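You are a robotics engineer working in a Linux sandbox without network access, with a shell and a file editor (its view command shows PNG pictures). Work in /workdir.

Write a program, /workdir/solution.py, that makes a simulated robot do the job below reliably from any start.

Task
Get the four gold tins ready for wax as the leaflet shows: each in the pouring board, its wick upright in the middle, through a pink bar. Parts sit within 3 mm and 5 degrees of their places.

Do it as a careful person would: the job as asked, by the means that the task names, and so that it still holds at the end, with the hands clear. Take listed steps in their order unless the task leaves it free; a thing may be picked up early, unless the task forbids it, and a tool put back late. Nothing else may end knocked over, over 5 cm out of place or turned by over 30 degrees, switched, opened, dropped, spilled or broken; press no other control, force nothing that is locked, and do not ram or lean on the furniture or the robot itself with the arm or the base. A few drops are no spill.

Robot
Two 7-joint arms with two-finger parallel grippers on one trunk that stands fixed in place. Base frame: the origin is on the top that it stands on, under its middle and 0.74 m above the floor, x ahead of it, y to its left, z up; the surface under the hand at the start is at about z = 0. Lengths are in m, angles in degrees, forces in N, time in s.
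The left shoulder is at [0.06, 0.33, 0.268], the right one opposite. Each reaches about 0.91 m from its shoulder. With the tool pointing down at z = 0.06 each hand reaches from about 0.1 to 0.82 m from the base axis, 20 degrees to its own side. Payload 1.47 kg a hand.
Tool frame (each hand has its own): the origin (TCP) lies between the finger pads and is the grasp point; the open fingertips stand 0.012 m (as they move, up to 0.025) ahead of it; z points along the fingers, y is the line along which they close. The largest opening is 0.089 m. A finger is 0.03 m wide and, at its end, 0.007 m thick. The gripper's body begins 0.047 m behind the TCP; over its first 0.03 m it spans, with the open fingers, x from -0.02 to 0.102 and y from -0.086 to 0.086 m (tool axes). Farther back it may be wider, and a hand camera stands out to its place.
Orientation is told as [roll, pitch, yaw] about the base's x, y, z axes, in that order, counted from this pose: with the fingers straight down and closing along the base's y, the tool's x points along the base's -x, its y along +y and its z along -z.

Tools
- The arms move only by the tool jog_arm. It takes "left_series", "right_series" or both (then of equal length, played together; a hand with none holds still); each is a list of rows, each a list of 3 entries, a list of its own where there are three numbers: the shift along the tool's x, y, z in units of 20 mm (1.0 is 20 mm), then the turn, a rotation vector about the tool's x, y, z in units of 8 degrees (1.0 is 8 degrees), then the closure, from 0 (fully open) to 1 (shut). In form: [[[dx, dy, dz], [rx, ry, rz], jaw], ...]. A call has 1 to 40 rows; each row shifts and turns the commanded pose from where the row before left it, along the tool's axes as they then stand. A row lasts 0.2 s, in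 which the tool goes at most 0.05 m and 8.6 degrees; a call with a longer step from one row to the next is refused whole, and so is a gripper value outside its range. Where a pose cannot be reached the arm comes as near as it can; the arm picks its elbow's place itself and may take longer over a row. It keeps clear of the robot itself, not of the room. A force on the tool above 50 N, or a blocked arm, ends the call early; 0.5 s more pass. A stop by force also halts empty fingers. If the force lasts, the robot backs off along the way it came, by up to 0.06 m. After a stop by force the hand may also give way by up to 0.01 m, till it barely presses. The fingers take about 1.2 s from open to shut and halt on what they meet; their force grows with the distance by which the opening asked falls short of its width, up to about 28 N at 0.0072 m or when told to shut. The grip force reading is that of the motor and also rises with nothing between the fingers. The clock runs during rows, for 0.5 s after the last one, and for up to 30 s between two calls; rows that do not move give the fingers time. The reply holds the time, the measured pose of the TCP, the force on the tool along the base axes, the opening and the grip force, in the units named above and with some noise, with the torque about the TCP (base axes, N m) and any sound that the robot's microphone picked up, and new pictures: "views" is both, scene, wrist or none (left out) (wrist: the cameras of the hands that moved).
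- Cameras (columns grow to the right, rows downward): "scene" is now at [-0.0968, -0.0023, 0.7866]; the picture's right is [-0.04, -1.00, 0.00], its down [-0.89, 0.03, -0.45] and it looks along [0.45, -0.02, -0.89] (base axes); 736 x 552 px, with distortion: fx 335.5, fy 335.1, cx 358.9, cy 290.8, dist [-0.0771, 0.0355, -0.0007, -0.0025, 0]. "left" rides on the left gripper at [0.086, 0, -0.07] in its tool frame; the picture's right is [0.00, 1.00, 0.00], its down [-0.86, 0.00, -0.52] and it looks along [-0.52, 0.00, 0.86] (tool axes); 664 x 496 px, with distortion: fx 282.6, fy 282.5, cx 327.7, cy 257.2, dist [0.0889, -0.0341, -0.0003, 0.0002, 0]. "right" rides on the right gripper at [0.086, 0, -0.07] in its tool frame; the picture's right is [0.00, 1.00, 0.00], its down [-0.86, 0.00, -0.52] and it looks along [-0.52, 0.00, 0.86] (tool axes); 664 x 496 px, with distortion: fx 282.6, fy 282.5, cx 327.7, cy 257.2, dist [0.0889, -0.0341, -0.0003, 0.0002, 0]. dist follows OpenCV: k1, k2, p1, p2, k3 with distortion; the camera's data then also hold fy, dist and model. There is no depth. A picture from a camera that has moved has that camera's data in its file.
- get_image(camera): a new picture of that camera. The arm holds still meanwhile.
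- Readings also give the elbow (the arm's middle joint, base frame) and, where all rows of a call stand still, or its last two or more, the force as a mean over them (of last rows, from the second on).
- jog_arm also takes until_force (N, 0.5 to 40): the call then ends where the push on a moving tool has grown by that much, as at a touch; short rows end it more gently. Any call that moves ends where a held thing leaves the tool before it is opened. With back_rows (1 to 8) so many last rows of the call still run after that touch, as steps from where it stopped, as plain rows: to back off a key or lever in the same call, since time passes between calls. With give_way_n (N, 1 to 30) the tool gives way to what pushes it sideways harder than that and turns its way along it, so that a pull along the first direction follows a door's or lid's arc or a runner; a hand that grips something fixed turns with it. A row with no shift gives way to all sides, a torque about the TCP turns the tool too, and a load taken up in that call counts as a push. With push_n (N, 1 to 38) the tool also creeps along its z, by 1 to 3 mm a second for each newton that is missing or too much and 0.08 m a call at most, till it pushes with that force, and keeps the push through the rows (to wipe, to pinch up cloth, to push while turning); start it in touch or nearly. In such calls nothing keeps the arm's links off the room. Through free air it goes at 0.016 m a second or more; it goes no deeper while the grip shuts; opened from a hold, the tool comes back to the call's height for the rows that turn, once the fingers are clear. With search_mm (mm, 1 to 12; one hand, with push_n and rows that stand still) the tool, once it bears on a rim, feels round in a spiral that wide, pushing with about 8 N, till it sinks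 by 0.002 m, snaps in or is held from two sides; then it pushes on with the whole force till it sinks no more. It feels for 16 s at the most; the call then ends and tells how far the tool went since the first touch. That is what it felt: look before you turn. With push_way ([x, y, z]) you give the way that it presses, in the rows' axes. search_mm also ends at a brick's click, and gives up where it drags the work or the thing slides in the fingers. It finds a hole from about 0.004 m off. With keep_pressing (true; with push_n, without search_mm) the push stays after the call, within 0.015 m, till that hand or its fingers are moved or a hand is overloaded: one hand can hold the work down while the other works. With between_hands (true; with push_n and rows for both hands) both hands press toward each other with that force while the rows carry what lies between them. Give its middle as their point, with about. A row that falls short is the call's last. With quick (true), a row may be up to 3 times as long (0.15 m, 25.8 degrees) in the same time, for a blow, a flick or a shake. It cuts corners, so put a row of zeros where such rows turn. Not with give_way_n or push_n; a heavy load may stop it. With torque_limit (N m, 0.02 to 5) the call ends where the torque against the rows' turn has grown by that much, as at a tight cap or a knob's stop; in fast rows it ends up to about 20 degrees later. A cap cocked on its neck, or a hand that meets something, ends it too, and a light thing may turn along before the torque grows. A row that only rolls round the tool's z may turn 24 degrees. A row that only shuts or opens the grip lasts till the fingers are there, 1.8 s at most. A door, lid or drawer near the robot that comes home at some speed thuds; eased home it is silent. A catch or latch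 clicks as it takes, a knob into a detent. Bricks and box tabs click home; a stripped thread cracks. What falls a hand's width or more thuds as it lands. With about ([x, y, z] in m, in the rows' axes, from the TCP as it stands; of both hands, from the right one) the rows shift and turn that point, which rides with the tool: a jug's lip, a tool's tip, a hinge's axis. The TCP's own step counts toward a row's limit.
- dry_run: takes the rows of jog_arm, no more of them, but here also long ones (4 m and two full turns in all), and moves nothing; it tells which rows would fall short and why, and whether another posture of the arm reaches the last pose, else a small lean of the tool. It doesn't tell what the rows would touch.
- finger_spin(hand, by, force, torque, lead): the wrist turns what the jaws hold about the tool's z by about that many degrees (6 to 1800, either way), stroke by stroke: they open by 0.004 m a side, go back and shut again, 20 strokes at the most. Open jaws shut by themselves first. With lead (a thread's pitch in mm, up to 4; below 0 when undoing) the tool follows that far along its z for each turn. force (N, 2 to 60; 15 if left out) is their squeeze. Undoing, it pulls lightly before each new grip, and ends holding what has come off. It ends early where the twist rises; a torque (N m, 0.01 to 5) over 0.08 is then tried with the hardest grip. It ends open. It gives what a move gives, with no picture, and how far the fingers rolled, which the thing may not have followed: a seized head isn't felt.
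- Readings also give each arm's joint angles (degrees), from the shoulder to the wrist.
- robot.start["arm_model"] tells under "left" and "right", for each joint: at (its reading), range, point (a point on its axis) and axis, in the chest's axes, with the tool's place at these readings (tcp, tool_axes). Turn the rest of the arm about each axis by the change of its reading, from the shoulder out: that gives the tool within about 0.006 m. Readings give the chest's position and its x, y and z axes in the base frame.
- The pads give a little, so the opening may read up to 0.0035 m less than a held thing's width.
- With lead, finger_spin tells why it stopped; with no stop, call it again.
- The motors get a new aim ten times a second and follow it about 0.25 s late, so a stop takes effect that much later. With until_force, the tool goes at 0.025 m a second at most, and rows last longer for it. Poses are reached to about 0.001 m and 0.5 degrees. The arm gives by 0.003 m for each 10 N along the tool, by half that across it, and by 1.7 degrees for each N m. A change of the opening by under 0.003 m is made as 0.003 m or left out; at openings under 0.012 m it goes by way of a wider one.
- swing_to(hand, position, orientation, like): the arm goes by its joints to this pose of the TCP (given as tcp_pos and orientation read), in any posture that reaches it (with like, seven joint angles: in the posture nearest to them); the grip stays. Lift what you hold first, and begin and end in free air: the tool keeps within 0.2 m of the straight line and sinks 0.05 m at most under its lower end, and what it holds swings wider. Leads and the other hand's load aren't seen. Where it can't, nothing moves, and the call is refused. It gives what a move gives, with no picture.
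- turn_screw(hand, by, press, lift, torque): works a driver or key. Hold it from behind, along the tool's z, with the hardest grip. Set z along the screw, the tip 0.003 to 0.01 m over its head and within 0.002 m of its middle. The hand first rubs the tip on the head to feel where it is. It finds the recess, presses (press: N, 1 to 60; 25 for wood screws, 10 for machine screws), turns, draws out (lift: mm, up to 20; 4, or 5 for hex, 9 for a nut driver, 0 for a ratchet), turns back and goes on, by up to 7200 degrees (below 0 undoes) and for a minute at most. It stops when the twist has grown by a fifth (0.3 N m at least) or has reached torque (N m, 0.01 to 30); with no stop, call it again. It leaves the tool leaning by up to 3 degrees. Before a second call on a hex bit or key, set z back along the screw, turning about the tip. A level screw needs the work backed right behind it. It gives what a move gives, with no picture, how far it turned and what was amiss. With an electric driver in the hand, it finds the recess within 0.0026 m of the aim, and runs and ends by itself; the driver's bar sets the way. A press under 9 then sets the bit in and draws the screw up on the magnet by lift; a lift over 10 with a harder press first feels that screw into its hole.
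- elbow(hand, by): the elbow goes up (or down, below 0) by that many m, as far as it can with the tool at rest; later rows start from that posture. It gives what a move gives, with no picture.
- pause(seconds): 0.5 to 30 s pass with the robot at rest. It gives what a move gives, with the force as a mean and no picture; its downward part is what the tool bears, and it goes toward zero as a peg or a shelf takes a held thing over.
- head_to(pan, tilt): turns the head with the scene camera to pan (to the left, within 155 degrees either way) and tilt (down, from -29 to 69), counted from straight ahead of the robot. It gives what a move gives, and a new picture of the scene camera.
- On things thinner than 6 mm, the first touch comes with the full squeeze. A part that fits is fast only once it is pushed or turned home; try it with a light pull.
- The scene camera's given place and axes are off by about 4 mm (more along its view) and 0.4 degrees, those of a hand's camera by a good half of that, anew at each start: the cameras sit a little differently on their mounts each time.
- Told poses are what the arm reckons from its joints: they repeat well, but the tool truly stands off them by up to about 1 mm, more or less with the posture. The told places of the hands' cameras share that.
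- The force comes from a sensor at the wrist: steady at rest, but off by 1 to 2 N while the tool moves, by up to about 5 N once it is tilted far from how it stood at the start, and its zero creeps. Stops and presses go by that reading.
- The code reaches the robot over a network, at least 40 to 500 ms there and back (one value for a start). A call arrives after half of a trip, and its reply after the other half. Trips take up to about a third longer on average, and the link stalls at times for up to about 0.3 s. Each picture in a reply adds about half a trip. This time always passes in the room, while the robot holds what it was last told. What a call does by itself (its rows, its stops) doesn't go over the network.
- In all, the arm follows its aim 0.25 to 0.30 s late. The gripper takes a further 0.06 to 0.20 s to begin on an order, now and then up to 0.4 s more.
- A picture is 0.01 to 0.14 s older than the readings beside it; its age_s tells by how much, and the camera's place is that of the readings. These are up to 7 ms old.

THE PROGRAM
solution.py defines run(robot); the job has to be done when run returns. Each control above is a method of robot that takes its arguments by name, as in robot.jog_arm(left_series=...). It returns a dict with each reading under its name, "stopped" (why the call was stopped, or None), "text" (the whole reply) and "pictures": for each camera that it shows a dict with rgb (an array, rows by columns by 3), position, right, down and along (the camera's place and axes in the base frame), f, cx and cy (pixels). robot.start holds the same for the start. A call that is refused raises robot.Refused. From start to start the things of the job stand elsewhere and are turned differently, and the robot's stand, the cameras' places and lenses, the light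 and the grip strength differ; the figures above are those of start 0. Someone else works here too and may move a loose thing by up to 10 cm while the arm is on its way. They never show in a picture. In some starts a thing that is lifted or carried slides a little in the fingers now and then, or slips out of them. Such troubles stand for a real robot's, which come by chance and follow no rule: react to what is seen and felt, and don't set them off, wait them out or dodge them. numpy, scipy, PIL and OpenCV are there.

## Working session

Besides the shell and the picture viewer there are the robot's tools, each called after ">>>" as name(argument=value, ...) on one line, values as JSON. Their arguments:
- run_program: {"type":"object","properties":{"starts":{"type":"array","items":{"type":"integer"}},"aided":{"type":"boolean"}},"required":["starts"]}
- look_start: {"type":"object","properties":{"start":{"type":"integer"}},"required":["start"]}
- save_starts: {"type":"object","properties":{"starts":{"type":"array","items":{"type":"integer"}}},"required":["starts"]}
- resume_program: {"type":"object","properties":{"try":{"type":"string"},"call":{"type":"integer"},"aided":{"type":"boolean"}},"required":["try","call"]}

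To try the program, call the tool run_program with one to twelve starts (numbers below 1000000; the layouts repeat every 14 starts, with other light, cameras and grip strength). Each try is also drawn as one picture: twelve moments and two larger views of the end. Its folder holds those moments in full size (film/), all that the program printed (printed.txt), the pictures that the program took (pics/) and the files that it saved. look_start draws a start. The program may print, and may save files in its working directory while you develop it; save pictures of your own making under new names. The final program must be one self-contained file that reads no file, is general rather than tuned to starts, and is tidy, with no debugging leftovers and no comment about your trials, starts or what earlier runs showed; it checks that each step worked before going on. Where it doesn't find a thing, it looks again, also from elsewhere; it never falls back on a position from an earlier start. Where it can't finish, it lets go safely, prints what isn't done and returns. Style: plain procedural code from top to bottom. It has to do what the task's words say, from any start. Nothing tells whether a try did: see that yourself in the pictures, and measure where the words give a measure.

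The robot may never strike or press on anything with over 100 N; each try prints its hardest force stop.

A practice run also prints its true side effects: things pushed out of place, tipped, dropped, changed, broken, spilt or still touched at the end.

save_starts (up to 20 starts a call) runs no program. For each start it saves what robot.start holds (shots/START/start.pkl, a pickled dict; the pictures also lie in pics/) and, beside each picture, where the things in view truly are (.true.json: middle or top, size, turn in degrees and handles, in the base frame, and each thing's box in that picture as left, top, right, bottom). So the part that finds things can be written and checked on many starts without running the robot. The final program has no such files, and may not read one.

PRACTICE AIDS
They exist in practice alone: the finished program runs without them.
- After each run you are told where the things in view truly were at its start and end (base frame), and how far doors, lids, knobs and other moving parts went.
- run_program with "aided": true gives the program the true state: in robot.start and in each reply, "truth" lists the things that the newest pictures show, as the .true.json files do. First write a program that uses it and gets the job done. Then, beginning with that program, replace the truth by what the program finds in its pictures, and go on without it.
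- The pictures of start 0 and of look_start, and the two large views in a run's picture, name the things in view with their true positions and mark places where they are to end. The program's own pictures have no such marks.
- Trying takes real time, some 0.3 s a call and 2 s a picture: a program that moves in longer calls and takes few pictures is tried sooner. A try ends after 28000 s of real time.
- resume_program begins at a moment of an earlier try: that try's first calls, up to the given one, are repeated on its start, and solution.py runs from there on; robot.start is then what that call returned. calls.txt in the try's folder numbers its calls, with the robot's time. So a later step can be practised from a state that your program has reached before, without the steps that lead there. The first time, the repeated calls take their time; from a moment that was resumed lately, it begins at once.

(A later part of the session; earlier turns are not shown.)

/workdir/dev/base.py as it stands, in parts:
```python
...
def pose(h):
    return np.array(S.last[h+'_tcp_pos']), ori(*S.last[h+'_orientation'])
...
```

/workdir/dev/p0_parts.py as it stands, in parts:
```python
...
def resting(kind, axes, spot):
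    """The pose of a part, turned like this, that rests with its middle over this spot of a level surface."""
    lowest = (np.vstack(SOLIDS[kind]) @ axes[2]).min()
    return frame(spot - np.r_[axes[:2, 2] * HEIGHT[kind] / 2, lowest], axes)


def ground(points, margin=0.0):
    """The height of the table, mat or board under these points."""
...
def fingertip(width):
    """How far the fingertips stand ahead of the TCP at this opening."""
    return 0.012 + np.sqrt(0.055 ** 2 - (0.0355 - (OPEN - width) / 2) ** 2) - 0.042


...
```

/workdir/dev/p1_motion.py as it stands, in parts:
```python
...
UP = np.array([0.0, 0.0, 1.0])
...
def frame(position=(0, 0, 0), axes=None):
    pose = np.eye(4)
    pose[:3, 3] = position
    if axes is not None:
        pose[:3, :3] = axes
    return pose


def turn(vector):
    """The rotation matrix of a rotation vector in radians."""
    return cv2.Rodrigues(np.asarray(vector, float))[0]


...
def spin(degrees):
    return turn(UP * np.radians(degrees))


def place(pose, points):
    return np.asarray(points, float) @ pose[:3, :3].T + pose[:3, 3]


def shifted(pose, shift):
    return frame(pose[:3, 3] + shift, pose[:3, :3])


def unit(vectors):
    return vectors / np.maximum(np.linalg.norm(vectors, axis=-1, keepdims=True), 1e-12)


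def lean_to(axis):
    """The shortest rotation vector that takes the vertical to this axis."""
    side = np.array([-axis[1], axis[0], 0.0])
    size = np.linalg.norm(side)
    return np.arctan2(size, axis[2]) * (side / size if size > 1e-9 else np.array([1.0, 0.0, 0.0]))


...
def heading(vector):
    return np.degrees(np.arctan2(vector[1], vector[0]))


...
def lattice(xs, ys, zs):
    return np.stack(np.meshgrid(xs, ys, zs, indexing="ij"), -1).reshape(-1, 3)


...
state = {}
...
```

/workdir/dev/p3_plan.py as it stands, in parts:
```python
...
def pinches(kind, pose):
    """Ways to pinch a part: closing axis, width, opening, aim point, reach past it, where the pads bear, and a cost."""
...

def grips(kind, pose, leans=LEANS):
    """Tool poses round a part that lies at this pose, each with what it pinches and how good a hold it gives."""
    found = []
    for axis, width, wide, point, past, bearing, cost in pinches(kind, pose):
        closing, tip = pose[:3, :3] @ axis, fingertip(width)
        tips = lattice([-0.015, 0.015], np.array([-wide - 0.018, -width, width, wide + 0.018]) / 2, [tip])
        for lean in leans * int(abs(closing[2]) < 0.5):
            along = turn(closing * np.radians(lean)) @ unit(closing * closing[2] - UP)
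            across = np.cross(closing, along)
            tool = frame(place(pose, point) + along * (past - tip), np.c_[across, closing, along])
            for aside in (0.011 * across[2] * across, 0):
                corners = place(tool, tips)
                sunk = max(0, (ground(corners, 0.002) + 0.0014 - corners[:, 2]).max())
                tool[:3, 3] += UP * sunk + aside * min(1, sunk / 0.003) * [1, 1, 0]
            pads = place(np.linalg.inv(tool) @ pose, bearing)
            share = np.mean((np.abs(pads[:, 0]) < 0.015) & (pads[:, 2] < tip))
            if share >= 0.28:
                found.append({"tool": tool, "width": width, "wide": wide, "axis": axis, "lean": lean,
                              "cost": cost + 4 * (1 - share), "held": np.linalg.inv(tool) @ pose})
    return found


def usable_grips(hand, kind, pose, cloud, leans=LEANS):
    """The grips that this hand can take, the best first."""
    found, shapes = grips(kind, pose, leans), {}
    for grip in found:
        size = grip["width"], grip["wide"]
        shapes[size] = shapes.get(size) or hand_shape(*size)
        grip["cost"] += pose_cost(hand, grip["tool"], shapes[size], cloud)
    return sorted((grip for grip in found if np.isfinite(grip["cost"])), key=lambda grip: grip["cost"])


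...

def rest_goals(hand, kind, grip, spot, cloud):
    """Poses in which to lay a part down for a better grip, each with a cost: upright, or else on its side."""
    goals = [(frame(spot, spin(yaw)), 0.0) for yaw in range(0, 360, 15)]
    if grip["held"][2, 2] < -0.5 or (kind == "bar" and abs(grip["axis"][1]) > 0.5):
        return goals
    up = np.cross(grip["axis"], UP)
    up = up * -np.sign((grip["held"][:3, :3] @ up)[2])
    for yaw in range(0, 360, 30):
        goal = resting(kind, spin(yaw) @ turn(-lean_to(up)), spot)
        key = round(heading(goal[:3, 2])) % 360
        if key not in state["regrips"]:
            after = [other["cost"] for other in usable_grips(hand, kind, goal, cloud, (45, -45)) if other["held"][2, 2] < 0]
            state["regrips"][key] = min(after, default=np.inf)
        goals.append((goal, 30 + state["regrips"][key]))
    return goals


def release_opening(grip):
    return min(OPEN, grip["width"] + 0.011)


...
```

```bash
        thin = from_above(shown, "thin", base + UP * level)[0] * (np.abs(base - views[0]["pose"][:3, 3]).max(2) < 0.4)
        spots = base[thin > max(0.2, np.partition(thin.ravel(), -2500)[-2500])]
        feet = (spots[:, None] - axes * [0.035, 0.035, 0] + UP * foot_height).reshape(-1, 3)
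        if len(feet):
            axes = np.tile(axes, (len(spots), 1))
            guesses.append((feet, axes, stem_scores(shown, feet, axes, np.linspace(0.012, 0.070, 12))))
    for tin in [thing for thing in known if thing["kind"] == "tin"]:
        feet = lattice(np.arange(-4, 5) * 0.004, np.arange(-4, 5) * 0.004, [0.007])
        feet = feet[np.hypot(feet[:, 0], feet[:, 1]) < 0.019]
        rests = np.vstack([ring(radius, HEIGHT["tin"], int(radius / 0.0003) + 1) for radius in np.arange(9) * 0.003])
        axes = unit(rests[None] - feet[:, None]).reshape(-1, 3) @ tin["pose"][:3, :3].T
        feet = place(tin["pose"], np.repeat(feet, len(rests), 0))
        guesses.append((feet, axes, stem_scores(views, feet, axes, np.linspace(0.030, 0.070, 12))))
    return (np.concatenate(column) for column in zip(*guesses))


def find_wicks(views, known):
    """Wicks in these pictures other than the known things."""
    views = [masked(view, bodies_of(known, ["wick", "bar"]) + [(state["leaflet"], [SHEET])], 3) for view in views]
    feet, axes, scores = wick_guesses(views, known)
    found = []
    for _ in range(24):
        if not len(scores) or scores.max() < 0.25:
            break
        best = scores.argmax()
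        part = fit_part(views, "wick", frame(feet[best], turn(lean_to(axes[best]))), (4, 3, 2, 2))
        part["score"] = scores[best]
        scores[(np.linalg.norm(feet - feet[best], axis=1) < 0.008) & (axes @ axes[best] > 0.96)] = 0
        if part["good"] and not overlaps(part, known + found):
            found.append(part)
            for view in views:
                middles = project(view, (feet + 0.04 * axes)[:, None])
                scores *= sample(masked(unmasked(view), bodies_of([part]), 4)["hidden"], middles)[:, 0] == 0
    return sorted(found, key=lambda part: -part["score"] - part["match"])
EOF
cat > dev/p4_task.py <<'EOF'


# ---------------------------------------------------------------- looking round

PARK = {"left": tool_at(0.25, 0.70, 0.30, 150), "right": tool_at(0.25, -0.70, 0.30, 60)}
SIDES = {"left": (90, 200, 280), "right": (270, 160, 80)}
MATS = {"left": "tin mat", "right": "wick mat"}


def use(hand):
    """Work with this hand from now on, with the other one out of the way."""
    state["hand"] = hand
    for other in HANDS:
        if other != hand and distance(state["aim"][other], PARK[other]) > 0.03:
            travel(other, PARK[other])


def watch(spot, yaw, reach=0.23, slant=18, grip=None):
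    """A picture of this spot by the working hand's camera, or None where it can't get to see it."""
    hand = state["hand"]
    for tool in view_poses(hand, spot, yaw, reach, slant)[:8]:
        poses = way(hand, state["aim"][hand], tool, grip)
        if reachable(hand, poses):
            state["jaw"][hand] *= grip is not None
            follow(hand, poses)
            if grip is None and opening(hand) < OPEN - 0.001:
                set_jaw(hand, OPEN)
            return look(hand)
    return None


def hand_yaw():
    return sum(tool_angles(state["hand"], state["aim"][state["hand"]])[1:])


def move_board(pose):
    """Take the board to be at this pose, with all that is seated in it."""
    change = pose @ np.linalg.inv(state["slabs"]["board"])
    for thing in state["things"]:
        if thing["station"] is not None:
            thing["pose"] = change @ thing["pose"]
    state["slabs"]["board"] = pose


def track_board(view):
    """Correct the board's pose by its edges, its pockets and its tins. False if it isn't about where it was."""
    board = state["slabs"]["board"]
    tins = [seated_at("tin", station) for station in range(4)]
    rims = [rim if tin is None else place(np.linalg.inv(board) @ tin["pose"], MOUTH) for rim, tin in zip(POCKET_RIMS, tins)]
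    level = frame(board[:3, 3] * [1, 1, 0], spin(heading(board[:3, 0])))
    found = fit([masked(view, bodies_of(state["things"], ["bar"]), 1)], [("dark", rims), ("warm", SOLIDS["board"])],
                level, level[:3, 3], [0.005, 0.005, 0.001, 0.2, 0.2, 2], COARSE)
    good = found["matches"][0] > 0.45 and found["strain"] < 4
    if good:
        move_board(found["pose"])
    return good


def find_board(grip=None):
    """Look for the board from high up, round where it was. False if it isn't found."""
    for yaw in SIDES[state["hand"]]:
        before = state["slabs"]["board"]
        view = watch(before[:3, 3], yaw, 0.36, 15, grip)
        pose = None if view is None else find_slab(view, "board")
        if pose is not None:
            move_board(pose @ frame(axes=spin(90 * round((heading(before[:3, 0]) - heading(pose[:3, 0])) / 90))))
            if track_board(view):
                return True
            move_board(before)
    return False


def things_of(kind):
    return [thing for thing in state["things"] if thing["kind"] == kind]


def forget(part):
    state["things"] = [thing for thing in state["things"] if thing is not part]


def refit(views, part, **options):
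    others = bodies_of(state["things"], [part["kind"]], part)
    return fit_part([masked(view, others, 2) for view in views], part["kind"], part["pose"], **options)


def take_stock(views, spot):
    """Strike the loose things off the list that have gone from round this spot, and add those that are new."""
    for thing in list(state["things"]):
        if thing["station"] is None and np.linalg.norm(thing["pose"][:3, 3] - spot) < 0.15:
            found = refit(views, thing)
            if found["seen"] > 0.7 and found["match"] < 0.3:
                forget(thing)
    for kind in ("tin", "bar", "wick"):
        missing = 4 - len(things_of(kind))
        if missing > 0:
            found = find_wicks(views, state["things"]) if kind == "wick" else find_coloured(views, kind, state["things"])
            state["things"] += [{"kind": kind, "pose": part["pose"], "station": None} for part in found[:missing]]


def look_over(spot, kinds, reach):
    """Look at a spot from several sides, till no thing of these kinds is missing. False if some still are."""
    use("left" if spot[1] > 0.1 else "right" if spot[1] < -0.2 else state["hand"])
    hand, views = state["hand"], []
    for yaw in SIDES[hand]:
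        view = watch(spot, yaw, reach, 22)
        if view is None:
            continue
        views.append(view)
        mat = None if MATS[hand] in state["slabs"] else find_slab(view, MATS[hand], np.sign(SHOULDER[hand][1]))
        if mat is not None:
            state["slabs"][MATS[hand]] = mat
        if len(views) > 1:
            take_stock(views[-2:], spot)
            if all(len(things_of(kind)) == 4 for kind in kinds):
                return True
    return False


def search(kind, near):
    """Look for what is missing of this kind: round this spot first, then all over the table."""
    areas = lattice([0.22, 0.38], np.arange(-0.5, 0.51, 0.2), [0.0])
    for spot in [near * [1, 1, 0]] + sorted(areas, key=lambda area: np.linalg.norm(area - near)):
        if look_over(spot, [kind], 0.27):
            return True
    return False


def survey():
    """Find the leaflet, the board and the parts. False if there is no board to work on."""
    for hand in HANDS:
        start = state["aim"][hand]
        back = frame([min(start[0, 3], 0.32), start[1, 3], 0.30], start[:3, :3])
        follow(hand, line(start, back) + route(hand, back, PARK[hand]))
    view = look("scene")
    for pan, tilt in ((0, 55), (-15, 62), (15, 62), (0, 68)):
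        state["leaflet"] = find_leaflet(view)
        board = None if state["leaflet"] is None else find_slab(view, "board")
        if board is not None:
            break
        view = view_of("scene", state["robot"].head_to(pan=pan, tilt=tilt)["pictures"]["scene"])
    else:
        return False
    state["slabs"]["board"] = board
    for hand, kinds in (("right", ["wick", "bar"]), ("left", ["tin"])):
        use(hand)
        for yaw in SIDES[hand]:
            view = watch(state["slabs"]["board"][:3, 3], yaw)
            if view is not None and calibrate(hand, view):
                break
        if (view is None or not track_board(view)) and not find_board():
            return False
        state["leaflet"] = shifted(state["leaflet"], (state["slabs"]["board"] - board)[:3, 3] * [1, 1, 0])
        board = state["slabs"]["board"]
        look_over(np.array([0.31, SHOULDER[hand][1], 0.0]), kinds, 0.34)
    return True


# ---------------------------------------------------------------- checking

def in_place(kind, pose, station):
    off = np.linalg.inv(seat(kind, station)) @ pose
    aside = np.linalg.norm(place(off, UP * HEIGHT[kind] * (kind == "tin"))[:2])
    twist = abs(wrapped(heading(off[:3, 0]), 180)) * (kind == "bar")
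    return aside < 0.0025 and abs(off[2, 3]) < 0.003 and tilt_of(off[:3, 2]) < 4 and twist < 3.5


def inspect(part, station):
    """Look whether a part is in its seat, from a second side if it doesn't seem so. It is struck off if it isn't seen."""
    views, yaw = [], hand_yaw()
    part["station"], found = None, {"good": False}
    for turned in (0, 90 if (yaw - tool_angles(state["hand"], state["aim"][state["hand"]])[1]) < 180 else -90):
        view = watch(seat(part["kind"], station)[:3, 3], yaw + turned, 0.21 if part["kind"] != "bar" else 0.18)
        if view is not None and (track_board(view) or find_board()):
            views.append(view)
            found = refit(views, part, play=[0.005, 0.005, 0.003, 4, 4, 6])
            if found["good"] and in_place(part["kind"], found["pose"], station):
                part["station"] = station
                break
    if found["good"]:
        part["pose"] = found["pose"]
    else:
        forget(part)


def review():
    """Look once more at all that has been put in, and closely at what doesn't seem right."""
    view = watch(state["slabs"]["board"][:3, 3] + UP * 0.03, hand_yaw(), 0.24, 15)
    if view is None or not track_board(view):
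        find_board()
    for station in range(4):
        parts = [part for part in (seated_at(kind, station) for kind in KINDS) if part is not None]
        for part in parts[-1:]:
            found = {"good": False} if view is None else refit([view], part, reaches=FINE)
            if not (found["good"] and in_place(part["kind"], found["pose"], station)):
                inspect(part, station)


# ---------------------------------------------------------------- taking and putting

SLACK = {"tin": 0.007, "wick": 0.007, "bar": 0.004}


def holding(grip):
    return abs(opening(grip["hand"]) - grip["width"]) < min(0.0045, 0.7 * grip["width"])


def put_pose(grip):
    return grip["goal"] @ np.linalg.inv(grip["held"])


def over_pose(grip):
    return shifted(put_pose(grip), UP * (0.02 if grip["station"] is None else OVER))


def workable(hand, part, station, limit=np.inf):
    """The best plan for this part that the arm can carry out, or None."""
    for grip in [grip for grip in plans(hand, part, station) if grip["put cost"] < limit][:6]:
        use(hand)
        hover, over = shifted(grip["tool"], UP * HOVER), over_pose(grip)
        if reachable(hand, way(hand, state["aim"][hand], hover) + [grip["tool"]],
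                     way(hand, grip["tool"], over, grip, part) + [put_pose(grip)]):
            return grip
    return None


def take(part, grip):
    """Go to a part, look at it again and pinch it. Returns the grip that holds it, or None."""
    hand = grip["hand"]
    for _ in range(4):
        state["jaw"][hand] = 1 - grip["wide"] / OPEN
        hover = shifted(grip["tool"], UP * HOVER)
        if travel(hand, hover):
            return None
        found = refit([look(hand)], part)
        if not found["good"]:
            forget(part)
            return None
        part["pose"] = found["pose"]
        grip = workable(hand, part, grip["station"])
        if grip is None:
            return None
        if distance(hover, shifted(grip["tool"], UP * HOVER)) < 0.015 and angle_between(hover, grip["tool"]) < 20:
            break
    else:
        return None
    state["jaw"][hand] = 1 - grip["wide"] / OPEN
    hover = shifted(grip["tool"], UP * HOVER)
    slide(hand, hover)
    slide(hand, grip["tool"], 0.005, until_force=5)
    found = refit([unmasked(look(hand))], part, reaches=FINE)
    stayed = np.linalg.norm(middle_of(part["kind"], found["pose"]) - middle_of(part["kind"], part["pose"])) < 0.004
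    if found["good"] and stayed and distance(measured(hand), grip["tool"]) < 0.004:
        grip["held"] = np.linalg.inv(state["aim"][hand]) @ part["pose"]
        set_jaw(hand, max(0, grip["width"] - 0.008))
        if holding(grip):
            forget(part)
            return grip
        set_jaw(hand, grip["wide"])
    slide(hand, hover)
    return None


def check_hold(view, grip):
    """See how the part sits in the fingers now. Returns the view with the part hidden."""
    tool, kind = view["tool"], grip["kind"]
    pose = tool @ grip["held"]
    found = fit([unmasked(view)], shapes_of(kind, pose, [view]), pose, place(tool, UP * (fingertip(grip["width"]) - 0.011)),
                [0.002, 0.0007, 0.003, 1, 4, 3], COARSE, tool[:3, :3])
    if found["match"] > 0.4:
        pose, grip["held"] = found["pose"], np.linalg.inv(tool) @ found["pose"]
    return masked(view, [(pose, SOLIDS[kind])], 3)


def aim_again(grip):
    """Look at the part in the hand and at the board, and correct the goal. False if the board is gone."""
    view = check_hold(look(grip["hand"]), grip)
    if grip["station"] is None:
        return True
    if not (track_board(view) or find_board(grip)):
        return False
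    goals = [(goal, angle_between(goal, grip["goal"]) / 10) for goal in seat_goals(grip["kind"], grip["station"])]
    grip["goal"] = best_goal(grip["hand"], grip, goals, obstacles(goals[0][0][:3, 3]))[1]
    return True


def bring(grip):
    """Carry the part over its goal and lower it till it rests there. False if it didn't get there."""
    hand, misses = grip["hand"], 0
    for _ in range(7):
        stopped = travel(hand, over_pose(grip), grip)
        if not holding(grip) or "left the tool" in (stopped or "") or not aim_again(grip):
            return False
        if distance(state["aim"][hand], over_pose(grip)) > 0.008 or angle_between(state["aim"][hand], over_pose(grip)) > 8:
            continue
        slide(hand, over_pose(grip))
        stopped = slide(hand, shifted(put_pose(grip), -UP * 0.003), 0.005, until_force=3)
        misses += 1
        if not holding(grip) or "left the tool" in (stopped or ""):
            return False
        if measured(hand)[2, 3] - put_pose(grip)[2, 3] < SLACK[grip["kind"]] or misses == 3:
            return True
        slide(hand, over_pose(grip))
    return False


def let_go(grip, arrived):
    """Open the fingers, with the part set down first if it still hangs in them, and rise clear of it."""
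    hand = grip["hand"]
    if not arrived:
        state["reply"] = state["robot"].pause(seconds=1.0)
    if not arrived and holding(grip):
        lowest = place(state["aim"][hand] @ grip["held"], CLOUD[grip["kind"]])[:, 2].min()
        slide(hand, shifted(state["aim"][hand], -UP * (lowest + 0.003)), 0.005, until_force=3)
    set_jaw(hand, release_opening(grip))
    slide(hand, shifted(state["aim"][hand], UP * OVER))


def move_part(part, grip):
    """Take a part to its goal, see where it is in the end, and search for it if it isn't there."""
    kind, last_seen = part["kind"], part["pose"][:3, 3]
    grip = take(part, grip)
    if grip is not None:
        state["grip"] = grip
        arrived = bring(grip)
        last_seen = (measured(grip["hand"]) @ grip["held"])[:3, 3]
        let_go(grip, arrived)
        state["grip"] = None
        if arrived:
            part["pose"] = grip["goal"]
            state["things"].append(part)
            if grip["station"] is not None:
                inspect(part, grip["station"])
    if len(things_of(kind)) < 4:
        search(kind, last_seen)


# ---------------------------------------------------------------- the job

def empty_stations(kind):
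    return [station for station in range(4) if seated_at(kind, station) is None]


def on_board(part):
    return ground(place(part["pose"], CLOUD[part["kind"]])).max() > SEATED_Z["tin"]


def open_stations(part):
    """The empty seats for this part that no loose thing lies in the way of, those beyond the others first."""
    loose = [thing for thing in state["things"] if thing["station"] is None and thing is not part]
    cloud = np.vstack([np.zeros((0, 3))] + [place(thing["pose"], CLOUD[thing["kind"]]) for thing in loose])
    spots = {station: seat(part["kind"], station)[:3, 3] for station in empty_stations(part["kind"])}
    away = {station: np.linalg.norm((spot - part["pose"][:3, 3]) * [0.3, 1, 0]) for station, spot in spots.items()}
    free = [station for station, spot in spots.items() if not (np.linalg.norm((cloud - spot)[:, :2], axis=1) < 0.03).any()]
    return sorted(free, key=lambda station: away[station] if on_board(part) else -away[station] - 0.5 * spots[station][0])


def next_move(kind):
    """A part to move and a plan for it: what lies loose on the board comes first, then the nearest part of this kind."""
    board = state["slabs"]["board"]
    parts = [thing for thing in state["things"] if thing["station"] is None and (thing["kind"] == kind or on_board(thing))]
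    parts.sort(key=lambda part: -1 - middle_of(part["kind"], part["pose"])[2] if on_board(part) else distance(part["pose"], board))
    for part in parts:
        y = part["pose"][1, 3]
        hands = ("left", "right") if y > 0.1 or (y > -0.2 and part["kind"] == "tin") else ("right", "left")
        stations = open_stations(part) if part["kind"] == kind else []
        for hand in hands:
            for station, limit in [(station, 14) for station in stations] + [(None, np.inf)]:
                grip = workable(hand, part, station, limit)
                if grip is not None:
                    return part, grip
    return None


def work():
    """Put in the tins, then the wicks, then the bars, looking over the board after each of these steps."""
    reviewed, setbacks = KINDS[0], 0
    for _ in range(50):
        kind = next((kind for kind in KINDS if empty_stations(kind)), None)
        if kind != reviewed:
            review()
            reviewed = kind
            continue
        if kind is None:
            return
        move = next_move(kind)
        if move is not None:
            move_part(*move)
            continue
        setbacks += 1
        if setbacks > 2:
            return
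        state["things"] = [thing for thing in state["things"] if thing["station"] is not None or thing["kind"] != kind]
        search(kind, state["slabs"]["board"][:3, 3])


def run(robot):
    state.update(robot=robot, reply=robot.start, slabs={}, things=[], leaflet=None, grip=None, hand="right",
                 jaw={hand: 0.0 for hand in HANDS}, mount={hand: CAMERA_MOUNT for hand in HANDS})
    state["aim"] = {hand: measured(hand) for hand in HANDS}
    try:
        if survey():
            work()
        else:
            print("The leaflet or the pouring board was not found.")
    except robot.Refused as refusal:
        print("The robot refused a move:", refusal)
        if state["grip"] is not None:
            let_go(state["grip"], False)
    if state["leaflet"] is not None:
        use(None)
    for kind in KINDS:
        if empty_stations(kind):
            print(f"Not done: {len(empty_stations(kind))} of the 4 {kind}s are not in place.")
EOF
python - <<'EOF'
p='/workdir/dev/p1_motion.py'; s=open(p).read()
s=s.replace('''def ring(radius''','''def angle_between(a, b):
    return float(np.degrees(np.linalg.norm(turn_of(a[:3, :3].T @ b[:3, :3]))))


def ring(radius''',1)
s=s.replace('''        miss = np.degrees(np.linalg.norm(turn_of(now[:3, :3].T @ part[-1][:3, :3])))
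        if stopped or distance(now, part[-1]) > 0.004 or miss > 2:''','''        if stopped or distance(now, part[-1]) > 0.004 or angle_between(now, part[-1]) > 2:''')
open(p,'w').write(s)
p='/workdir/dev/p3_plan.py'; s=open(p).read()
s=s.replace('''np.linalg.norm(turn_of(grip["tool"][:3, :3].T @ state["aim"][hand][:3, :3])) / 3''','''angle_between(grip["tool"], state["aim"][hand]) / 120''')
s=s.replace('''        grip.update(cost=grip["cost"] + cost, goal=goal, station=station, hand=hand, kind=kind)''','''        grip.update({"cost": grip["cost"] + cost, "put cost": cost, "goal": goal, "station": station, "hand": hand, "kind": kind})''')
s=s.replace('thing.get("station")','thing["station"]')
open(p,'w').write(s)
EOF
cat > dev/wrap.py <<'EOF'


# ======================= DEV WRAPPER
import pickle as _pk, time as _tm, copy as _cp, traceback as _tb
_N={'gold tin':'tin','waxed wick':'wick','wick bar':'bar','pouring board':'board'}
_D={'n':0,'truth':None,'log':open('log.txt','w'),'elbow':9}
def _say(*a,out=False):
    s='%4.0f '%state['reply']['clock']+' '.join(str(x) for x in a); _D['log'].write(s+'\n'); _D['log'].flush()
    if out: print(s)
def _mm(v): return np.round(np.asarray(v)*1000,1).tolist()
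def _err(kind,pose):
    c=[t for t in (_D['truth'] or []) if _N.get(t['name'])==kind]
    m=middle_of(kind,pose) if kind!='board' else place(pose,[0,0,0.011])
    s='at %s tilt %.1f'%(_mm(m),tilt_of(pose[:3,2]))
    if not c: return s
    t=min(c,key=lambda t:np.linalg.norm(m-t['centre']))
    return s+' err %s truetilt %s'%(_mm(m-t['centre']),t['tilt'])+(' dyaw %.1f'%wrapped(heading(pose[:3,0])-t['yaw'],90) if kind in('bar','board') else '')
def look(camera):
    r=state['robot'].get_image(camera=camera); _D['n']+=1; _D['truth']=r.get('truth')
    tag=_tb.extract_stack()[-2].name; tag=_tb.extract_stack()[-3].name if tag=='watch' else tag
    st={k:v for k,v in state.items() if k not in('robot','reply')}
    _pk.dump(dict(pic=r['pictures'][camera],cam=camera,truth=r.get('truth'),state=st,read={k:v for k,v in state['reply'].items() if k not in ('pictures','truth')}),open('%03d_%s_%s.pkl'%(_D['n'],camera,tag),'wb'))
    _say('  pic',_D['n'],camera,tag)
    return view_of(camera,r['pictures'][camera])
def _wrap(name,after):
    f=globals()[name]
    def g(*a,**k):
        t=_tm.process_time(); r=f(*a,**k); _D['dt']=_tm.process_time()-t; after(r,*a,**k); return r
    globals()[name]=g
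def _follow(r,hand,poses,**k):
    z=state['reply'][hand+'_elbow'][2]; _D['elbow']=min(_D['elbow'],z)
    if r: _say('  stop',hand,r[:110],_mm((measured(hand)-poses[-1])[:3,3]),state['reply'][hand+'_wrist_force'],out='changed' not in r and 'until' not in r)
    snd=state['reply'].get('sound') or [l for l in state['reply']['text'].split('\n') if 'thud' in l]
    if snd: _say('  sound',snd)
_wrap('follow',_follow)
_wrap('reachable',lambda r,*a:r or _say('  unreachable'))
_wrap('calibrate',lambda r,h,v:_say('calibrate',h,r,out=not r))
_wrap('track_board',lambda r,v:_say('  board',r,_err('board',state['slabs']['board']),out=not r))
_wrap('refit',lambda r,vs,p,**k:_say('  refit',p['kind'],r['good'],np.round(r['matches'],2),'seen %.2f strain %.1f'%(r['seen'],r['strain']),_err(p['kind'],r['pose']),out=not r['good']))
def _found(r,*a):
    for p in r: _say('  found',p['kind'],np.round(p['matches'],2),'score %.2f seen %.2f'%(p.get('score',0),p['seen']),_err(p['kind'],p['pose']))
_wrap('find_coloured',_found); _wrap('find_wicks',_found)
_wrap('look_over',lambda r,s,k,*a:_say('look_over',_mm(s),k,r,list(state['slabs']),out=not r))
_wrap('search',lambda r,k,n:_say('SEARCH',k,_mm(n),r,r and _err(k,things_of(k)[-1]['pose']),out=True))
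def _plan(g,hand,part,station,*a):
    _say('plan',hand,part['kind'],_mm(part['pose'][:3,3]),'->',station,g and 'cost %.1f put %.1f w %.3f/%.3f tilt %.0f/%.0f twist %.0f/%.0f'%(g['cost'],g['put cost'],g['width'],g['wide'],tilt_of(-g['tool'][:3,2]),tilt_of(-put_pose(g)[:3,2]),tool_angles(hand,g['tool'])[2],tool_angles(hand,put_pose(g))[2]),'cpu %.1f'%_D['dt'],out=bool(g and station is None))
_wrap('workable',_plan)
_wrap('take',lambda r,p,g:_say('take',p['kind'],r is not None,opening(g['hand']),state['reply'][g['hand']+'_joint angles'],out=r is None))
_ch=check_hold
def check_hold(view,grip):
    h=grip['held']; r=_ch(view,grip); k=grip['kind']
    _say('  hold moved',_mm(middle_of(k,grip['held'])-middle_of(k,h)),np.round(np.degrees(turn_of(grip['held'][:3,:3]@h[:3,:3].T)),1),_err(k,view['tool']@grip['held'])); return r
_wrap('bring',lambda r,g:_say('bring',g['kind'],r,_mm((measured(g['hand'])-put_pose(g))[:3,3]),opening(g['hand']),state['reply'][g['hand']+'_joint angles'],out=not r))
def _inpl(r,kind,pose,station):
    off=np.linalg.inv(seat(kind,station))@pose
    _say('  in_place',kind,station,r,_mm(off[:3,3]),'tilt %.1f twist %.1f'%(tilt_of(off[:3,2]),wrapped(heading(off[:3,0]),180)),out=not r)
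_wrap('in_place',_inpl)
_run=run
def run(robot):
    try: _run(robot)
    except Exception: print(_tb.format_exc()[-1500:])
    _say('END pics',_D['n'],'min elbow',_D['elbow'],'cpu %.0f'%_tm.process_time(),out=True)
EOF
cat > dev/build.sh <<'EOF'
#!/bin/bash
# usage: build.sh [extra files...]  -> solution.py
cd /workdir/dev
cat p1_motion.py p0_parts.py p2_vision.py p2b_find.py p3_plan.py p4_task.py "$@" > ../solution.py
python -m py_compile ../solution.py && wc -l ../solution.py; rm -rf ../__pycache__
EOF
chmod +x dev/build.sh; dev/build.sh wrap.py
cat > dev/lib.py <<'EOF'
import pickle,glob,sys,time,json
for _f in ('p1_motion','p0_parts','p2_vision','p2b_find','p3_plan','p4_task'): exec(compile(open('/workdir/dev/%s.py'%_f).read(),_f,'exec'))
np.set_printoptions(precision=2,suppress=True,linewidth=200)
NAMES={'gold tin':'tin','waxed wick':'wick','wick bar':'bar','pouring board':'board'}
state['mount']={c:CAMERA_MOUNT for c in HANDS}
def load(f):
    d=pickle.load(open(f,'rb')); state.update(d.get('state',{})); state['reply']=d['read']; v=view_of(d['cam'],d['pic']); v['truth']=d['truth']; v['file']=f; v['read']=d['read']
    v['pic']=d['pic']
    return v
def pic(run,n): return load(glob.glob('/workdir/runs/%s/%03d_*.pkl'%(run,n))[0])
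def truths(v,kind): return [t for t in v['truth'] if NAMES.get(t['name'])==kind]
def tpose(t):
    R=spin(t['yaw'])
    if t['tilt']>60: R=R@turn([np.radians(t['tilt']),0,0])
    return frame(np.array(t['centre'])-R@[0,0,t['size'][2]/2],R)
def overlay(v,items,zoom=3,box=None,reach=2,gamma=0.7):
    """items: (pose,shapes)"""
    E=[]
    for pose,shapes in items:
        for feature,solids in shapes:
            e=find_edges(v,pose,solids,feature,reach); E.append((project(v,place(pose,e[:,:3])),e))
    if box is None: allp=np.vstack([p for p,_ in E]); box=np.r_[allp.min(0)-12,allp.max(0)+12]
    x0,y0,x1,y1=np.clip(np.array(box).astype(int),0,[v['rgb'].shape[1],v['rgb'].shape[0]]*2)
    if x1<=x0 or y1<=y0: return np.zeros((20,20,3),np.uint8)
    im=(255*(v['rgb'][y0:y1,x0:x1]/255)**gamma).astype(np.uint8)
    im=cv2.resize(im,None,fx=zoom,fy=zoom,interpolation=cv2.INTER_CUBIC)
    z=lambda p:tuple(((p-[x0,y0]+0.5)*zoom-0.5).round().astype(int).tolist())
    for p,e in E:
        for a,r in zip(p,e):
            cv2.circle(im,z(a),1,(0,255,255) if r[8] else (0,0,255),-1)
            if r[7]>0.3: cv2.circle(im,z(r[5:7]),1,(255,0,0),-1)
    return im
def sheet(ims,f='/tmp/a.png',W=1900,cell=None):
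    if cell: ims=[cv2.resize(i,None,fx=cell/max(i.shape[:2]),fy=cell/max(i.shape[:2]),interpolation=cv2.INTER_AREA) for i in ims]
    rows=[[]];x=0
    for i in ims:
        if x+i.shape[1]>W and rows[-1]: rows.append([]);x=0
        rows[-1].append(i);x+=i.shape[1]+4
    H=sum(max(i.shape[0] for i in r)+4 for r in rows); out=np.zeros((H,max(sum(i.shape[1]+4 for i in r) for r in rows),3),np.uint8); y=0
    for r in rows:
        x=0
        for i in r: out[y:y+i.shape[0],x:x+i.shape[1]]=i[::-1,::-1]; x+=i.shape[1]+4
        y+=max(i.shape[0] for i in r)+4
    cv2.imwrite(f,out[:,:,::-1])
def crop(v,kind,pose,size=230,pad=12,draw=True):
    p=project(v,place(pose,np.vstack(SOLIDS[kind]))); c=(p.min(0)+p.max(0))/2; h=max(np.ptp(p,axis=0).max()/2+pad,20)
    return overlay(v,[(pose,shapes_of(kind,pose,[v]))]*draw,zoom=size/(2*h),box=np.r_[c-h,c+h],gamma=.8)
EOF
cat > /tmp/plan.py <<'EOF'
exec(open('/workdir/dev/lib.py').read())
# offline planner check on the true layouts
for s in range(14):
    T={}
    for f in glob.glob('/workdir/shots/%d/**/*.true.json'%s,recursive=True):
        j=json.load(open(f))
        for t in (j['things'] if isinstance(j,dict) else j): T[t['name'],tuple(t['centre'])]=t
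    T=list(T.values()); g=lambda n:[t for t in T if t['name']==n]
    lt=g('wick leaflet')[0]; state['leaflet']=frame([*lt['centre'][:2],0],spin(lt['yaw']+90))@frame([-.0965,0,0])
    b=g('pouring board')[0]; state['slabs']={'board':frame([*b['centre'][:2],0],spin(wrapped(b['yaw'],90)))}
    for t in g('wick board'): state['slabs']['wick mat']=frame([*t['centre'][:2],0],spin(t['yaw']+90))
    for t in g('tin board'): state['slabs']['tin mat']=frame([*t['centre'][:2],0],spin(t['yaw']+90))
    state['things']=[dict(kind=NAMES[t['name']],pose=tpose(t),station=None) for t in T if NAMES.get(t['name']) in KINDS]
    state['aim']=dict(PARK); state['hand']='left'
    use=lambda h:None; reachable=lambda *a:True
    out=[];t0=time.time()
    for kind in KINDS:
        for i in range(8):
            if not [t for t in things_of(kind) if t['station'] is None]: break
            m=next_move(kind)
            if m is None: out.append(kind+' NONE'); break
            p,gr=m; out.append('%s%s%s:%.0f/%.0f(%.0f,%.0f%s)'%(gr['hand'][0].upper(),kind[0],gr['station'],gr['cost'],gr['put cost'],tilt_of(-gr['tool'][:3,2]),tilt_of(-put_pose(gr)[:3,2]),'b' if abs(gr['width']-.017)<1e-4 else ''))
            p['pose']=gr['goal']; p['station']=gr['station']
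        for st in empty_stations(kind): state['things'].append(dict(kind=kind,pose=seat(kind,st),station=st))
    print(s,' '.join(out),'%.0fs'%(time.time()-t0))
EOF
python /tmp/plan.py
```

```text
1347 ../solution.pyTraceback (most recent call last):
  File "/tmp/plan.py", line 20, in <module>
    m=next_move(kind)
  File "p4_task", line 368, in next_move
  File "p4_task", line 217, in workable
  File "p3_plan", line 168, in plans
  File "p3_plan", line 97, in usable_grips
  File "p3_plan", line 86, in grips
TypeError: can't multiply sequence by non-int of type 'float'
```

```bash
cd /workdir; python - <<'EOF'
p='/workdir/dev/p3_plan.py'; s=open(p).read()
s=s.replace('''            for aside in (0.011 * across[2] * across, 0):
                corners = place(tool, tips)
                sunk = max(0, (ground(corners, 0.002) + 0.0014 - corners[:, 2]).max())
                tool[:3, 3] += UP * sunk + aside * min(1, sunk / 0.003) * [1, 1, 0]
''','''            for aside in (0.011 * across[2] * unit(across[:2]), np.zeros(2)):
                corners = place(tool, tips)
                sunk = max(0, (ground(corners, 0.002) + 0.0014 - corners[:, 2]).max())
                tool[:3, 3] += np.r_[aside * min(1, sunk / 0.003), sunk]
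''')
open(p,'w').write(s)
EOF
wc -l dev/p*.py; python /tmp/plan.py
```

```text
   93 dev/p0_parts.py
  193 dev/p1_motion.py
  143 dev/p2_vision.py
  216 dev/p2b_find.py
  227 dev/p3_plan.py
  413 dev/p4_task.py
   11 dev/psheet.py
 1296 total
0 Lt2:1/0(0,0) Lt3:3/1(10,10) Lt0:5/1(10,10) Lt1:0/0(0,0) Rw0:1/1(0,0) Rw1:3/1(10,10) Rw2:1/1(0,0) Rw3:7/3(20,20) Rb0:12/7(0,0b) Rb1:3/1(0,0) Rb2:5/2(10,10) 4s
1 Lt2:0/0(0,0) Lt3:4/1(10,10) Lt0:0/0(0,0) Rw0:3/1(10,10) Rw1:1/1(0,0) Rw2:7/3(20,20) Rw3:1/1(0,0) Rb0:17/6(30,30) Rb1:4/1(0,0) Rb2:6/2(10,10) Rb3:3/1(0,0) 4s
2 Lt2:0/0(0,0) Lt3:2/1(10,10) Lt0:2/1(10,10) Lt1:0/0(0,0) Rw0:1/1(0,0) Rw1:1/1(0,0) Rw2:4/1(10,10) Rw3:1/1(0,0) Rb0:17/4(20,20) Rb1:3/1(0,0) Rb2:3/1(0,0) Rb3:3/1(0,0) 5s
3 Lt2:0/0(0,0) Lt3:2/1(10,10) Lt0:0/0(0,0) Lt1:3/1(10,10) Rw0:1/1(0,0) Rw1:1/1(0,0) Rw2:3/1(10,10) Rw3:1/1(0,0) Rb0:3/1(0,0) Rb1:3/1(0,0) Rb2:3/1(0,0) Rb3:14/7(20,20) 5s
4 Lt2:0/0(0,0) Lt3:2/1(10,10) Lt0:0/0(0,0) Lt1:3/1(10,10) Rw0:1/1(0,0) Rw1:1/1(0,0) Rw2:1/1(0,0) Rw3:4/1(10,10) Rb0:3/1(0,0) Rb1:3/1(0,0) Rb2:16/6(30,30) Rb3:9/4(20,20) 5s
5 Lt2:0/0(0,0) Lt3:0/0(0,0) Lt0:2/1(10,10) Lt1:0/0(0,0) Rw0:1/1(0,0) Rw1:1/1(0,0) Rw2:3/1(10,10) Rw3:1/1(0,0) Rb0:10/4(20,20) Rb1:3/1(0,0) Rb2:3/1(0,0) Rb3:3/1(0,0) 5s
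6 Lt2:0/0(0,0) Lt3:2/1(10,10) Lt0:0/0(0,0) Lt1:2/1(10,10) Rw0:1/1(0,0) Rw1:1/1(0,0) Rw2:1/1(0,0) Rw3:3/1(10,10) Rb0:5/2(10,10) Rb1:3/1(0,0) Rb2:12/6(30,30) Rb3:2/1(0,0) 5s
7 Lt2:2/1(10,10) Lt3:0/0(0,0) Lt0:0/0(0,0) Lt1:10/3(20,20) Rw0:1/1(0,0) Rw2:3/1(10,10) Rw1:1/1(0,0) Rw3:7/3(20,20) Rb0:18/9(30,30b) Rb2:3/1(0,0) Rb1:4/1(0,0) 4s
8 Lt2:2/1(10,10) Lt3:0/0(0,0) Lt0:0/0(0,0) Lt1:2/1(10,10) Rw0:1/1(0,0) Rw1:1/1(0,0) Rw2:1/1(0,0) Rw3:3/1(10,10) Rb0:10/1(0,0) Rb1:4/1(0,0) Rb2:4/1(0,0) RbNone:13/5(30,30) Rb3:4/1(0,0) 5s
9 Lt2:2/1(10,10) Lt3:0/0(0,0) Lt0:0/0(0,0) Lt1:2/1(10,10) Rw0:1/1(0,0) Rw1:1/1(0,0) Rw2:3/1(10,10) Rw3:1/1(0,0) Rb0:13/3(20,20) Rb1:4/1(0,0) Rb2:3/1(0,0) Rb3:5/1(0,0) 5s
10 Lt2:0/0(0,0) Lt0:2/1(10,10) Lt3:0/0(0,0) Lt1:3/1(10,10) Rw0:1/1(0,0) Rw1:1/1(0,0) Rw2:3/1(10,10) Rw3:1/1(0,0) Rb0:17/10(20,20b) Rb1:3/1(0,0) Rb2:3/1(0,0) Rb3:3/1(0,0) 5s
11 Lt2:2/1(10,10) Lt3:0/0(0,0) Lt0:0/0(0,0) Lt1:6/3(20,20) Rw0:3/1(10,10) Rw1:1/1(0,0) Rw2:7/3(20,20) Rw3:1/1(0,0) Rb0:5/2(10,10) Rb1:3/1(0,0) Rb2:4/1(0,0) 4s
12 Lt2:0/0(0,0) Lt3:2/1(10,10) Lt0:2/1(10,10) Lt1:0/0(0,0) Rw0:1/1(0,0) Rw1:1/1(0,0) Rw2:1/1(0,0) Rw3:3/1(10,10) Rb0:3/1(0,0) Rb1:4/1(0,0) Rb2:25/5(30,30) RbNone:44/40(10,10) RbNone:42/39(10,10) RbNone:42/39(10,10) RbNone:42/39(10,10) RbNone:42/39(10,10) 5s
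13 Lt2:4/1(10,10) Lt3:0/0(0,0) Lt0:0/0(0,0) Lt1:9/3(20,20) Rw0:1/1(0,0) Rw1:3/1(10,10) Rw2:1/1(0,0) Rw3:7/3(20,20) Rb0:14/7(0,0b) Rb1:3/1(0,0) Rb2:5/2(10,10) Rb3:11/4(20,20) 4s
```

```bash
cd /workdir; python - <<'EOF'
p='/workdir/dev/p3_plan.py'; s=open(p).read()
a=s.index('def grips('); b=s.index('def usable_grips')
s=s[:a]+'''def sunk_by(tool, width, wide):
    """How far the tool has to rise for its fingertips to stay just clear of the ground."""
    corners = place(tool, lattice([-0.015, 0.015], np.array([-wide - 0.018, -width, width, wide + 0.018]) / 2, [fingertip(width)]))
    return max(0, (ground(corners, 0.002) + 0.0014 - corners[:, 2]).max())


def grips(kind, pose, leans):
    """Tool poses round a part that lies at this pose. Near the ground, leaning fingers take it with their low corner."""
    found = []
    for axis, width, wide, point, past, bearing, cost in pinches(kind, pose):
        closing, tip = pose[:3, :3] @ axis, fingertip(width)
        for lean in leans * int(abs(closing[2]) < 0.5):
            along = turn(closing * np.radians(lean)) @ unit(closing * closing[2] - UP)
            across = np.cross(closing, along)
            middle = frame(place(pose, point) + along * (past - tip), np.c_[across, closing, along])
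            for aside in (0.011, 0.0) if lean and sunk_by(middle, width, wide) > 0.002 else (0.0,):
                tool = shifted(middle, np.r_[aside * across[2] * unit(across[:2]), 0])
                tool[2, 3] += sunk_by(tool, width, wide)
                pads = place(np.linalg.inv(tool) @ pose, bearing)
                share = np.mean((np.abs(pads[:, 0]) < 0.015) & (pads[:, 2] < tip))
                if share >= 0.28:
                    found.append({"tool": tool, "width": width, "wide": wide, "axis": axis, "lean": lean,
                                  "cost": cost + 4 * (1 - share), "held": np.linalg.inv(tool) @ pose})
    return found


'''+s[b:]
a=s.index('def rest_goals('); b=s.index('def release_opening')
s=s[:a]+'''def rest_goals(hand, kind, grip, spot, cloud):
    """Poses in which to set a part down for a better grip, each with a cost: upright, or else on its side."""
    goals = [(frame(spot, spin(yaw)), 0.0) for yaw in range(0, 360, 15)]
    if grip["held"][2, 2] > -0.45 and not (kind == "bar" and abs(grip["axis"][1]) > 0.5):
        up = np.cross(grip["axis"], UP)
        up *= -np.sign((grip["held"][:3, :3] @ up)[2])
        goals = []
        for yaw in range(0, 360, 30):
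            goal = resting(kind, spin(yaw - heading(turn(-lean_to(up))[:, 2])) @ turn(-lean_to(up)), spot)
            if yaw not in state["regrips"]:
                after = usable_grips(hand, kind, goal, cloud, (52, -52))
                state["regrips"][yaw] = min((other["cost"] for other in after if other["held"][2, 2] < 0), default=np.inf)
            goals.append((goal, 30 + state["regrips"][yaw]))
    fall = sunk_by(goals[0][0] @ np.linalg.inv(grip["held"]), grip["width"], release_opening(grip))
    return [(shifted(goal, UP * fall), cost + fall / 0.001 if fall < 0.012 else np.inf) for goal, cost in goals]


'''+s[b:]
open(p,'w').write(s)
EOF
sed -i 's/for s in range(14):/for s in map(int,sys.argv[1:]):/' /tmp/plan.py; python /tmp/plan.py 12 8 7
```

```text
12 Lt2:0/0(0,0) Lt3:2/1(10,10) Lt0:2/1(10,10) Lt1:0/0(0,0) Rw0:1/1(0,0) Rw1:1/1(0,0) Rw2:1/1(0,0) Rw3:3/1(10,10) Rb0:3/1(0,0) Rb1:4/1(0,0) Rb2:24/6(30,30) Rb3:22/8(60,30) 6s
8 Lt2:2/1(10,10) Lt3:0/0(0,0) Lt0:0/0(0,0) Lt1:2/1(10,10) Rw0:1/1(0,0) Rw1:1/1(0,0) Rw2:1/1(0,0) Rw3:3/1(10,10) Rb0:10/1(0,0) Rb1:4/1(0,0) Rb2:4/1(0,0) RbNone:13/5(30,30) Rb3:4/1(0,0) 6s
7 Lt2:2/1(10,10) Lt3:0/0(0,0) Lt0:0/0(0,0) Lt1:10/3(20,20) Rw0:1/1(0,0) Rw2:3/1(10,10) Rw1:1/1(0,0) Rw3:7/3(20,20) Rb0:18/9(30,30b) Rb2:3/1(0,0) Rb1:4/1(0,0) 5s
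```

```bash
cd /workdir; dev/build.sh wrap.py
```

```text
1351 ../solution.py
```

>>> run_program(starts=[0,12], aided=true)

```text
start 0: the program ran to its end; ended at 414 s after 260 calls; force stops 0; side effects: none; picture: runs/007_start0/film.png
truly, at the start (base frame, m): pouring board middle [0.284, -0.129, 0.011], turned -96.0 degrees; gold tin middle [0.239, 0.311, 0.027], turned 89.0 degrees; waxed wick middle [0.196, -0.303, 0.043], turned -90.0 degrees; gold tin middle [0.353, 0.343, 0.027], turned -50.0 degrees; waxed wick middle [0.252, -0.303, 0.043], turned -90.0 degrees; wick bar middle [0.252, -0.4, 0.014], turned -90.0 degrees; gold tin middle [0.234, 0.231, 0.027], turned -90.0 degrees; waxed wick middle [0.308, -0.303, 0.043], turned -90.0 degrees; wick bar middle [0.308, -0.4, 0.014], turned -90.0 degrees; gold tin middle [0.381, 0.221, 0.026], turned -100.0 degrees; waxed wick middle [0.364, -0.303, 0.043], turned -90.0 degrees; wick bar middle [0.405, -0.368, 0.011], turned -154.0 degrees; wick leaflet middle [0.526, -0.082, 0.133], turned -93.0 degrees; wick board middle [0.28, -0.365, 0.003], turned -90.0 degrees; kraft card bundle middle [0.6, -0.46, 0.017], turned -88.0 degrees
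truly, at the end (base frame, m): pouring board middle [0.284, -0.129, 0.011], turned -96.0 degrees; gold tin middle [0.336, -0.086, 0.033], turned -24.0 degrees; waxed wick middle [0.327, -0.182, 0.053], turned -39.0 degrees; wick bar middle [0.232, -0.171, 0.056], turned 84.0 degrees; gold tin middle [0.241, -0.076, 0.033], turned -100.0 degrees; waxed wick middle [0.336, -0.086, 0.053], turned -36.0 degrees; wick bar middle [0.327, -0.182, 0.056], turned 84.0 degrees; gold tin middle [0.231, -0.171, 0.033], turned -81.0 degrees; waxed wick middle [0.231, -0.172, 0.053], turned -54.0 degrees; wick bar middle [0.242, -0.077, 0.056], turned -96.0 degrees; gold tin middle [0.327, -0.182, 0.033], turned -117.0 degrees; waxed wick middle [0.242, -0.077, 0.053], turned -42.0 degrees; wick bar middle [0.335, -0.085, 0.056], turned -96.0 degrees; wick board middle [0.28, -0.365, 0.003], turned -90.0 degrees
  17   board False at [313.8, -167.7, 11.0] tilt 0.0 err [29.8, -38.7, 0.0] truetilt 0 dyaw 2.9
 264 SEARCH wick [283.3, -129.0, -1.2] True at [307.7, -303.1, 42.6] tilt 0.7 err [-0.3, -0.1, -0.4] truetilt 0
 414 END pics 64 min elbow 0.2371 cpu 24

start 12: the program ran to its end; ended at 271 s after 177 calls; force stops 0; side effects: none; picture: runs/007_start12/film.png
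truly, at the start (base frame, m): pouring board middle [0.339, -0.09, 0.011], turned -88.0 degrees; gold tin middle [0.282, 0.396, 0.027], turned -86.0 degrees; waxed wick middle [0.246, -0.253, 0.043], turned -90.0 degrees; wick bar middle [0.166, -0.307, 0.008], turned 141.0 degrees; gold tin middle [0.374, 0.402, 0.027], turned -86.0 degrees; waxed wick middle [0.302, -0.253, 0.043], turned -90.0 degrees; wick bar middle [0.302, -0.35, 0.014], turned -90.0 degrees; gold tin middle [0.288, 0.308, 0.027], turned -86.0 degrees; waxed wick middle [0.358, -0.253, 0.043], turned -90.0 degrees; wick bar middle [0.35, -0.328, 0.014], turned -84.0 degrees; gold tin middle [0.402, 0.263, 0.026], turned -77.0 degrees; waxed wick middle [0.414, -0.253, 0.043], turned -90.0 degrees; wick bar middle [0.472, -0.414, 0.009], turned -147.0 degrees; wick leaflet middle [0.603, -0.025, 0.133], turned -91.0 degrees; wick board middle [0.33, -0.315, 0.003], turned -90.0 degrees
truly, at the end (base frame, m): pouring board middle [0.339, -0.09, 0.011], turned -88.0 degrees; gold tin middle [0.385, -0.041, 0.033], turned -158.0 degrees; waxed wick middle [0.246, -0.253, 0.043], turned -90.0 degrees; wick bar middle [0.166, -0.307, 0.008], turned 141.0 degrees; gold tin middle [0.289, -0.043, 0.033], turned -157.0 degrees; waxed wick middle [0.29, -0.044, 0.053], turned -59.0 degrees; wick bar middle [0.302, -0.35, 0.014], turned -90.0 degrees; gold tin middle [0.293, -0.139, 0.033], turned -144.0 degrees; waxed wick middle [0.386, -0.041, 0.053], turned -62.0 degrees; wick bar middle [0.35, -0.328, 0.014], turned -84.0 degrees; gold tin middle [0.388, -0.136, 0.033], turned -108.0 degrees; waxed wick middle [0.387, -0.136, 0.053], turned -65.0 degrees; wick bar middle [0.472, -0.414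, 0.009], turned -147.0 degrees
 167   stop right stopped in row 6 (right hand): the held thing left the tool; the commanded pose is now the measured one [-22.1, -162.3, -12.1] [0.1, 0.3, -0.1]
 167 bring wick False [-22.1, -162.3, 45.9] 0.0 [-20.8, -26.8, 43.7, 151.9, 23.6, 50.7, 101.5]
 181 SEARCH wick [363.4, -203.2, 61.7] True at [361.4, -230.6, 43.0] tilt 0.1 err [-0.6, 0.4, 0.0] truetilt 0
 253 SEARCH wick [337.9, -90.1, -0.6] True at [409.0, -217.9, 6.4] tilt 92.9 err [22.0, -81.9, -46.6] truetilt 0
 263 SEARCH wick [337.9, -90.1, -0.6] True at [248.6, -219.7, 5.5] tilt 94.4 err [2.6, 33.3, -37.5] truetilt 0
Not done: 1 of the 4 wicks are not in place.
Not done: 4 of the 4 bars are not in place.
 271 END pics 44 min elbow 0.234 cpu 27
```

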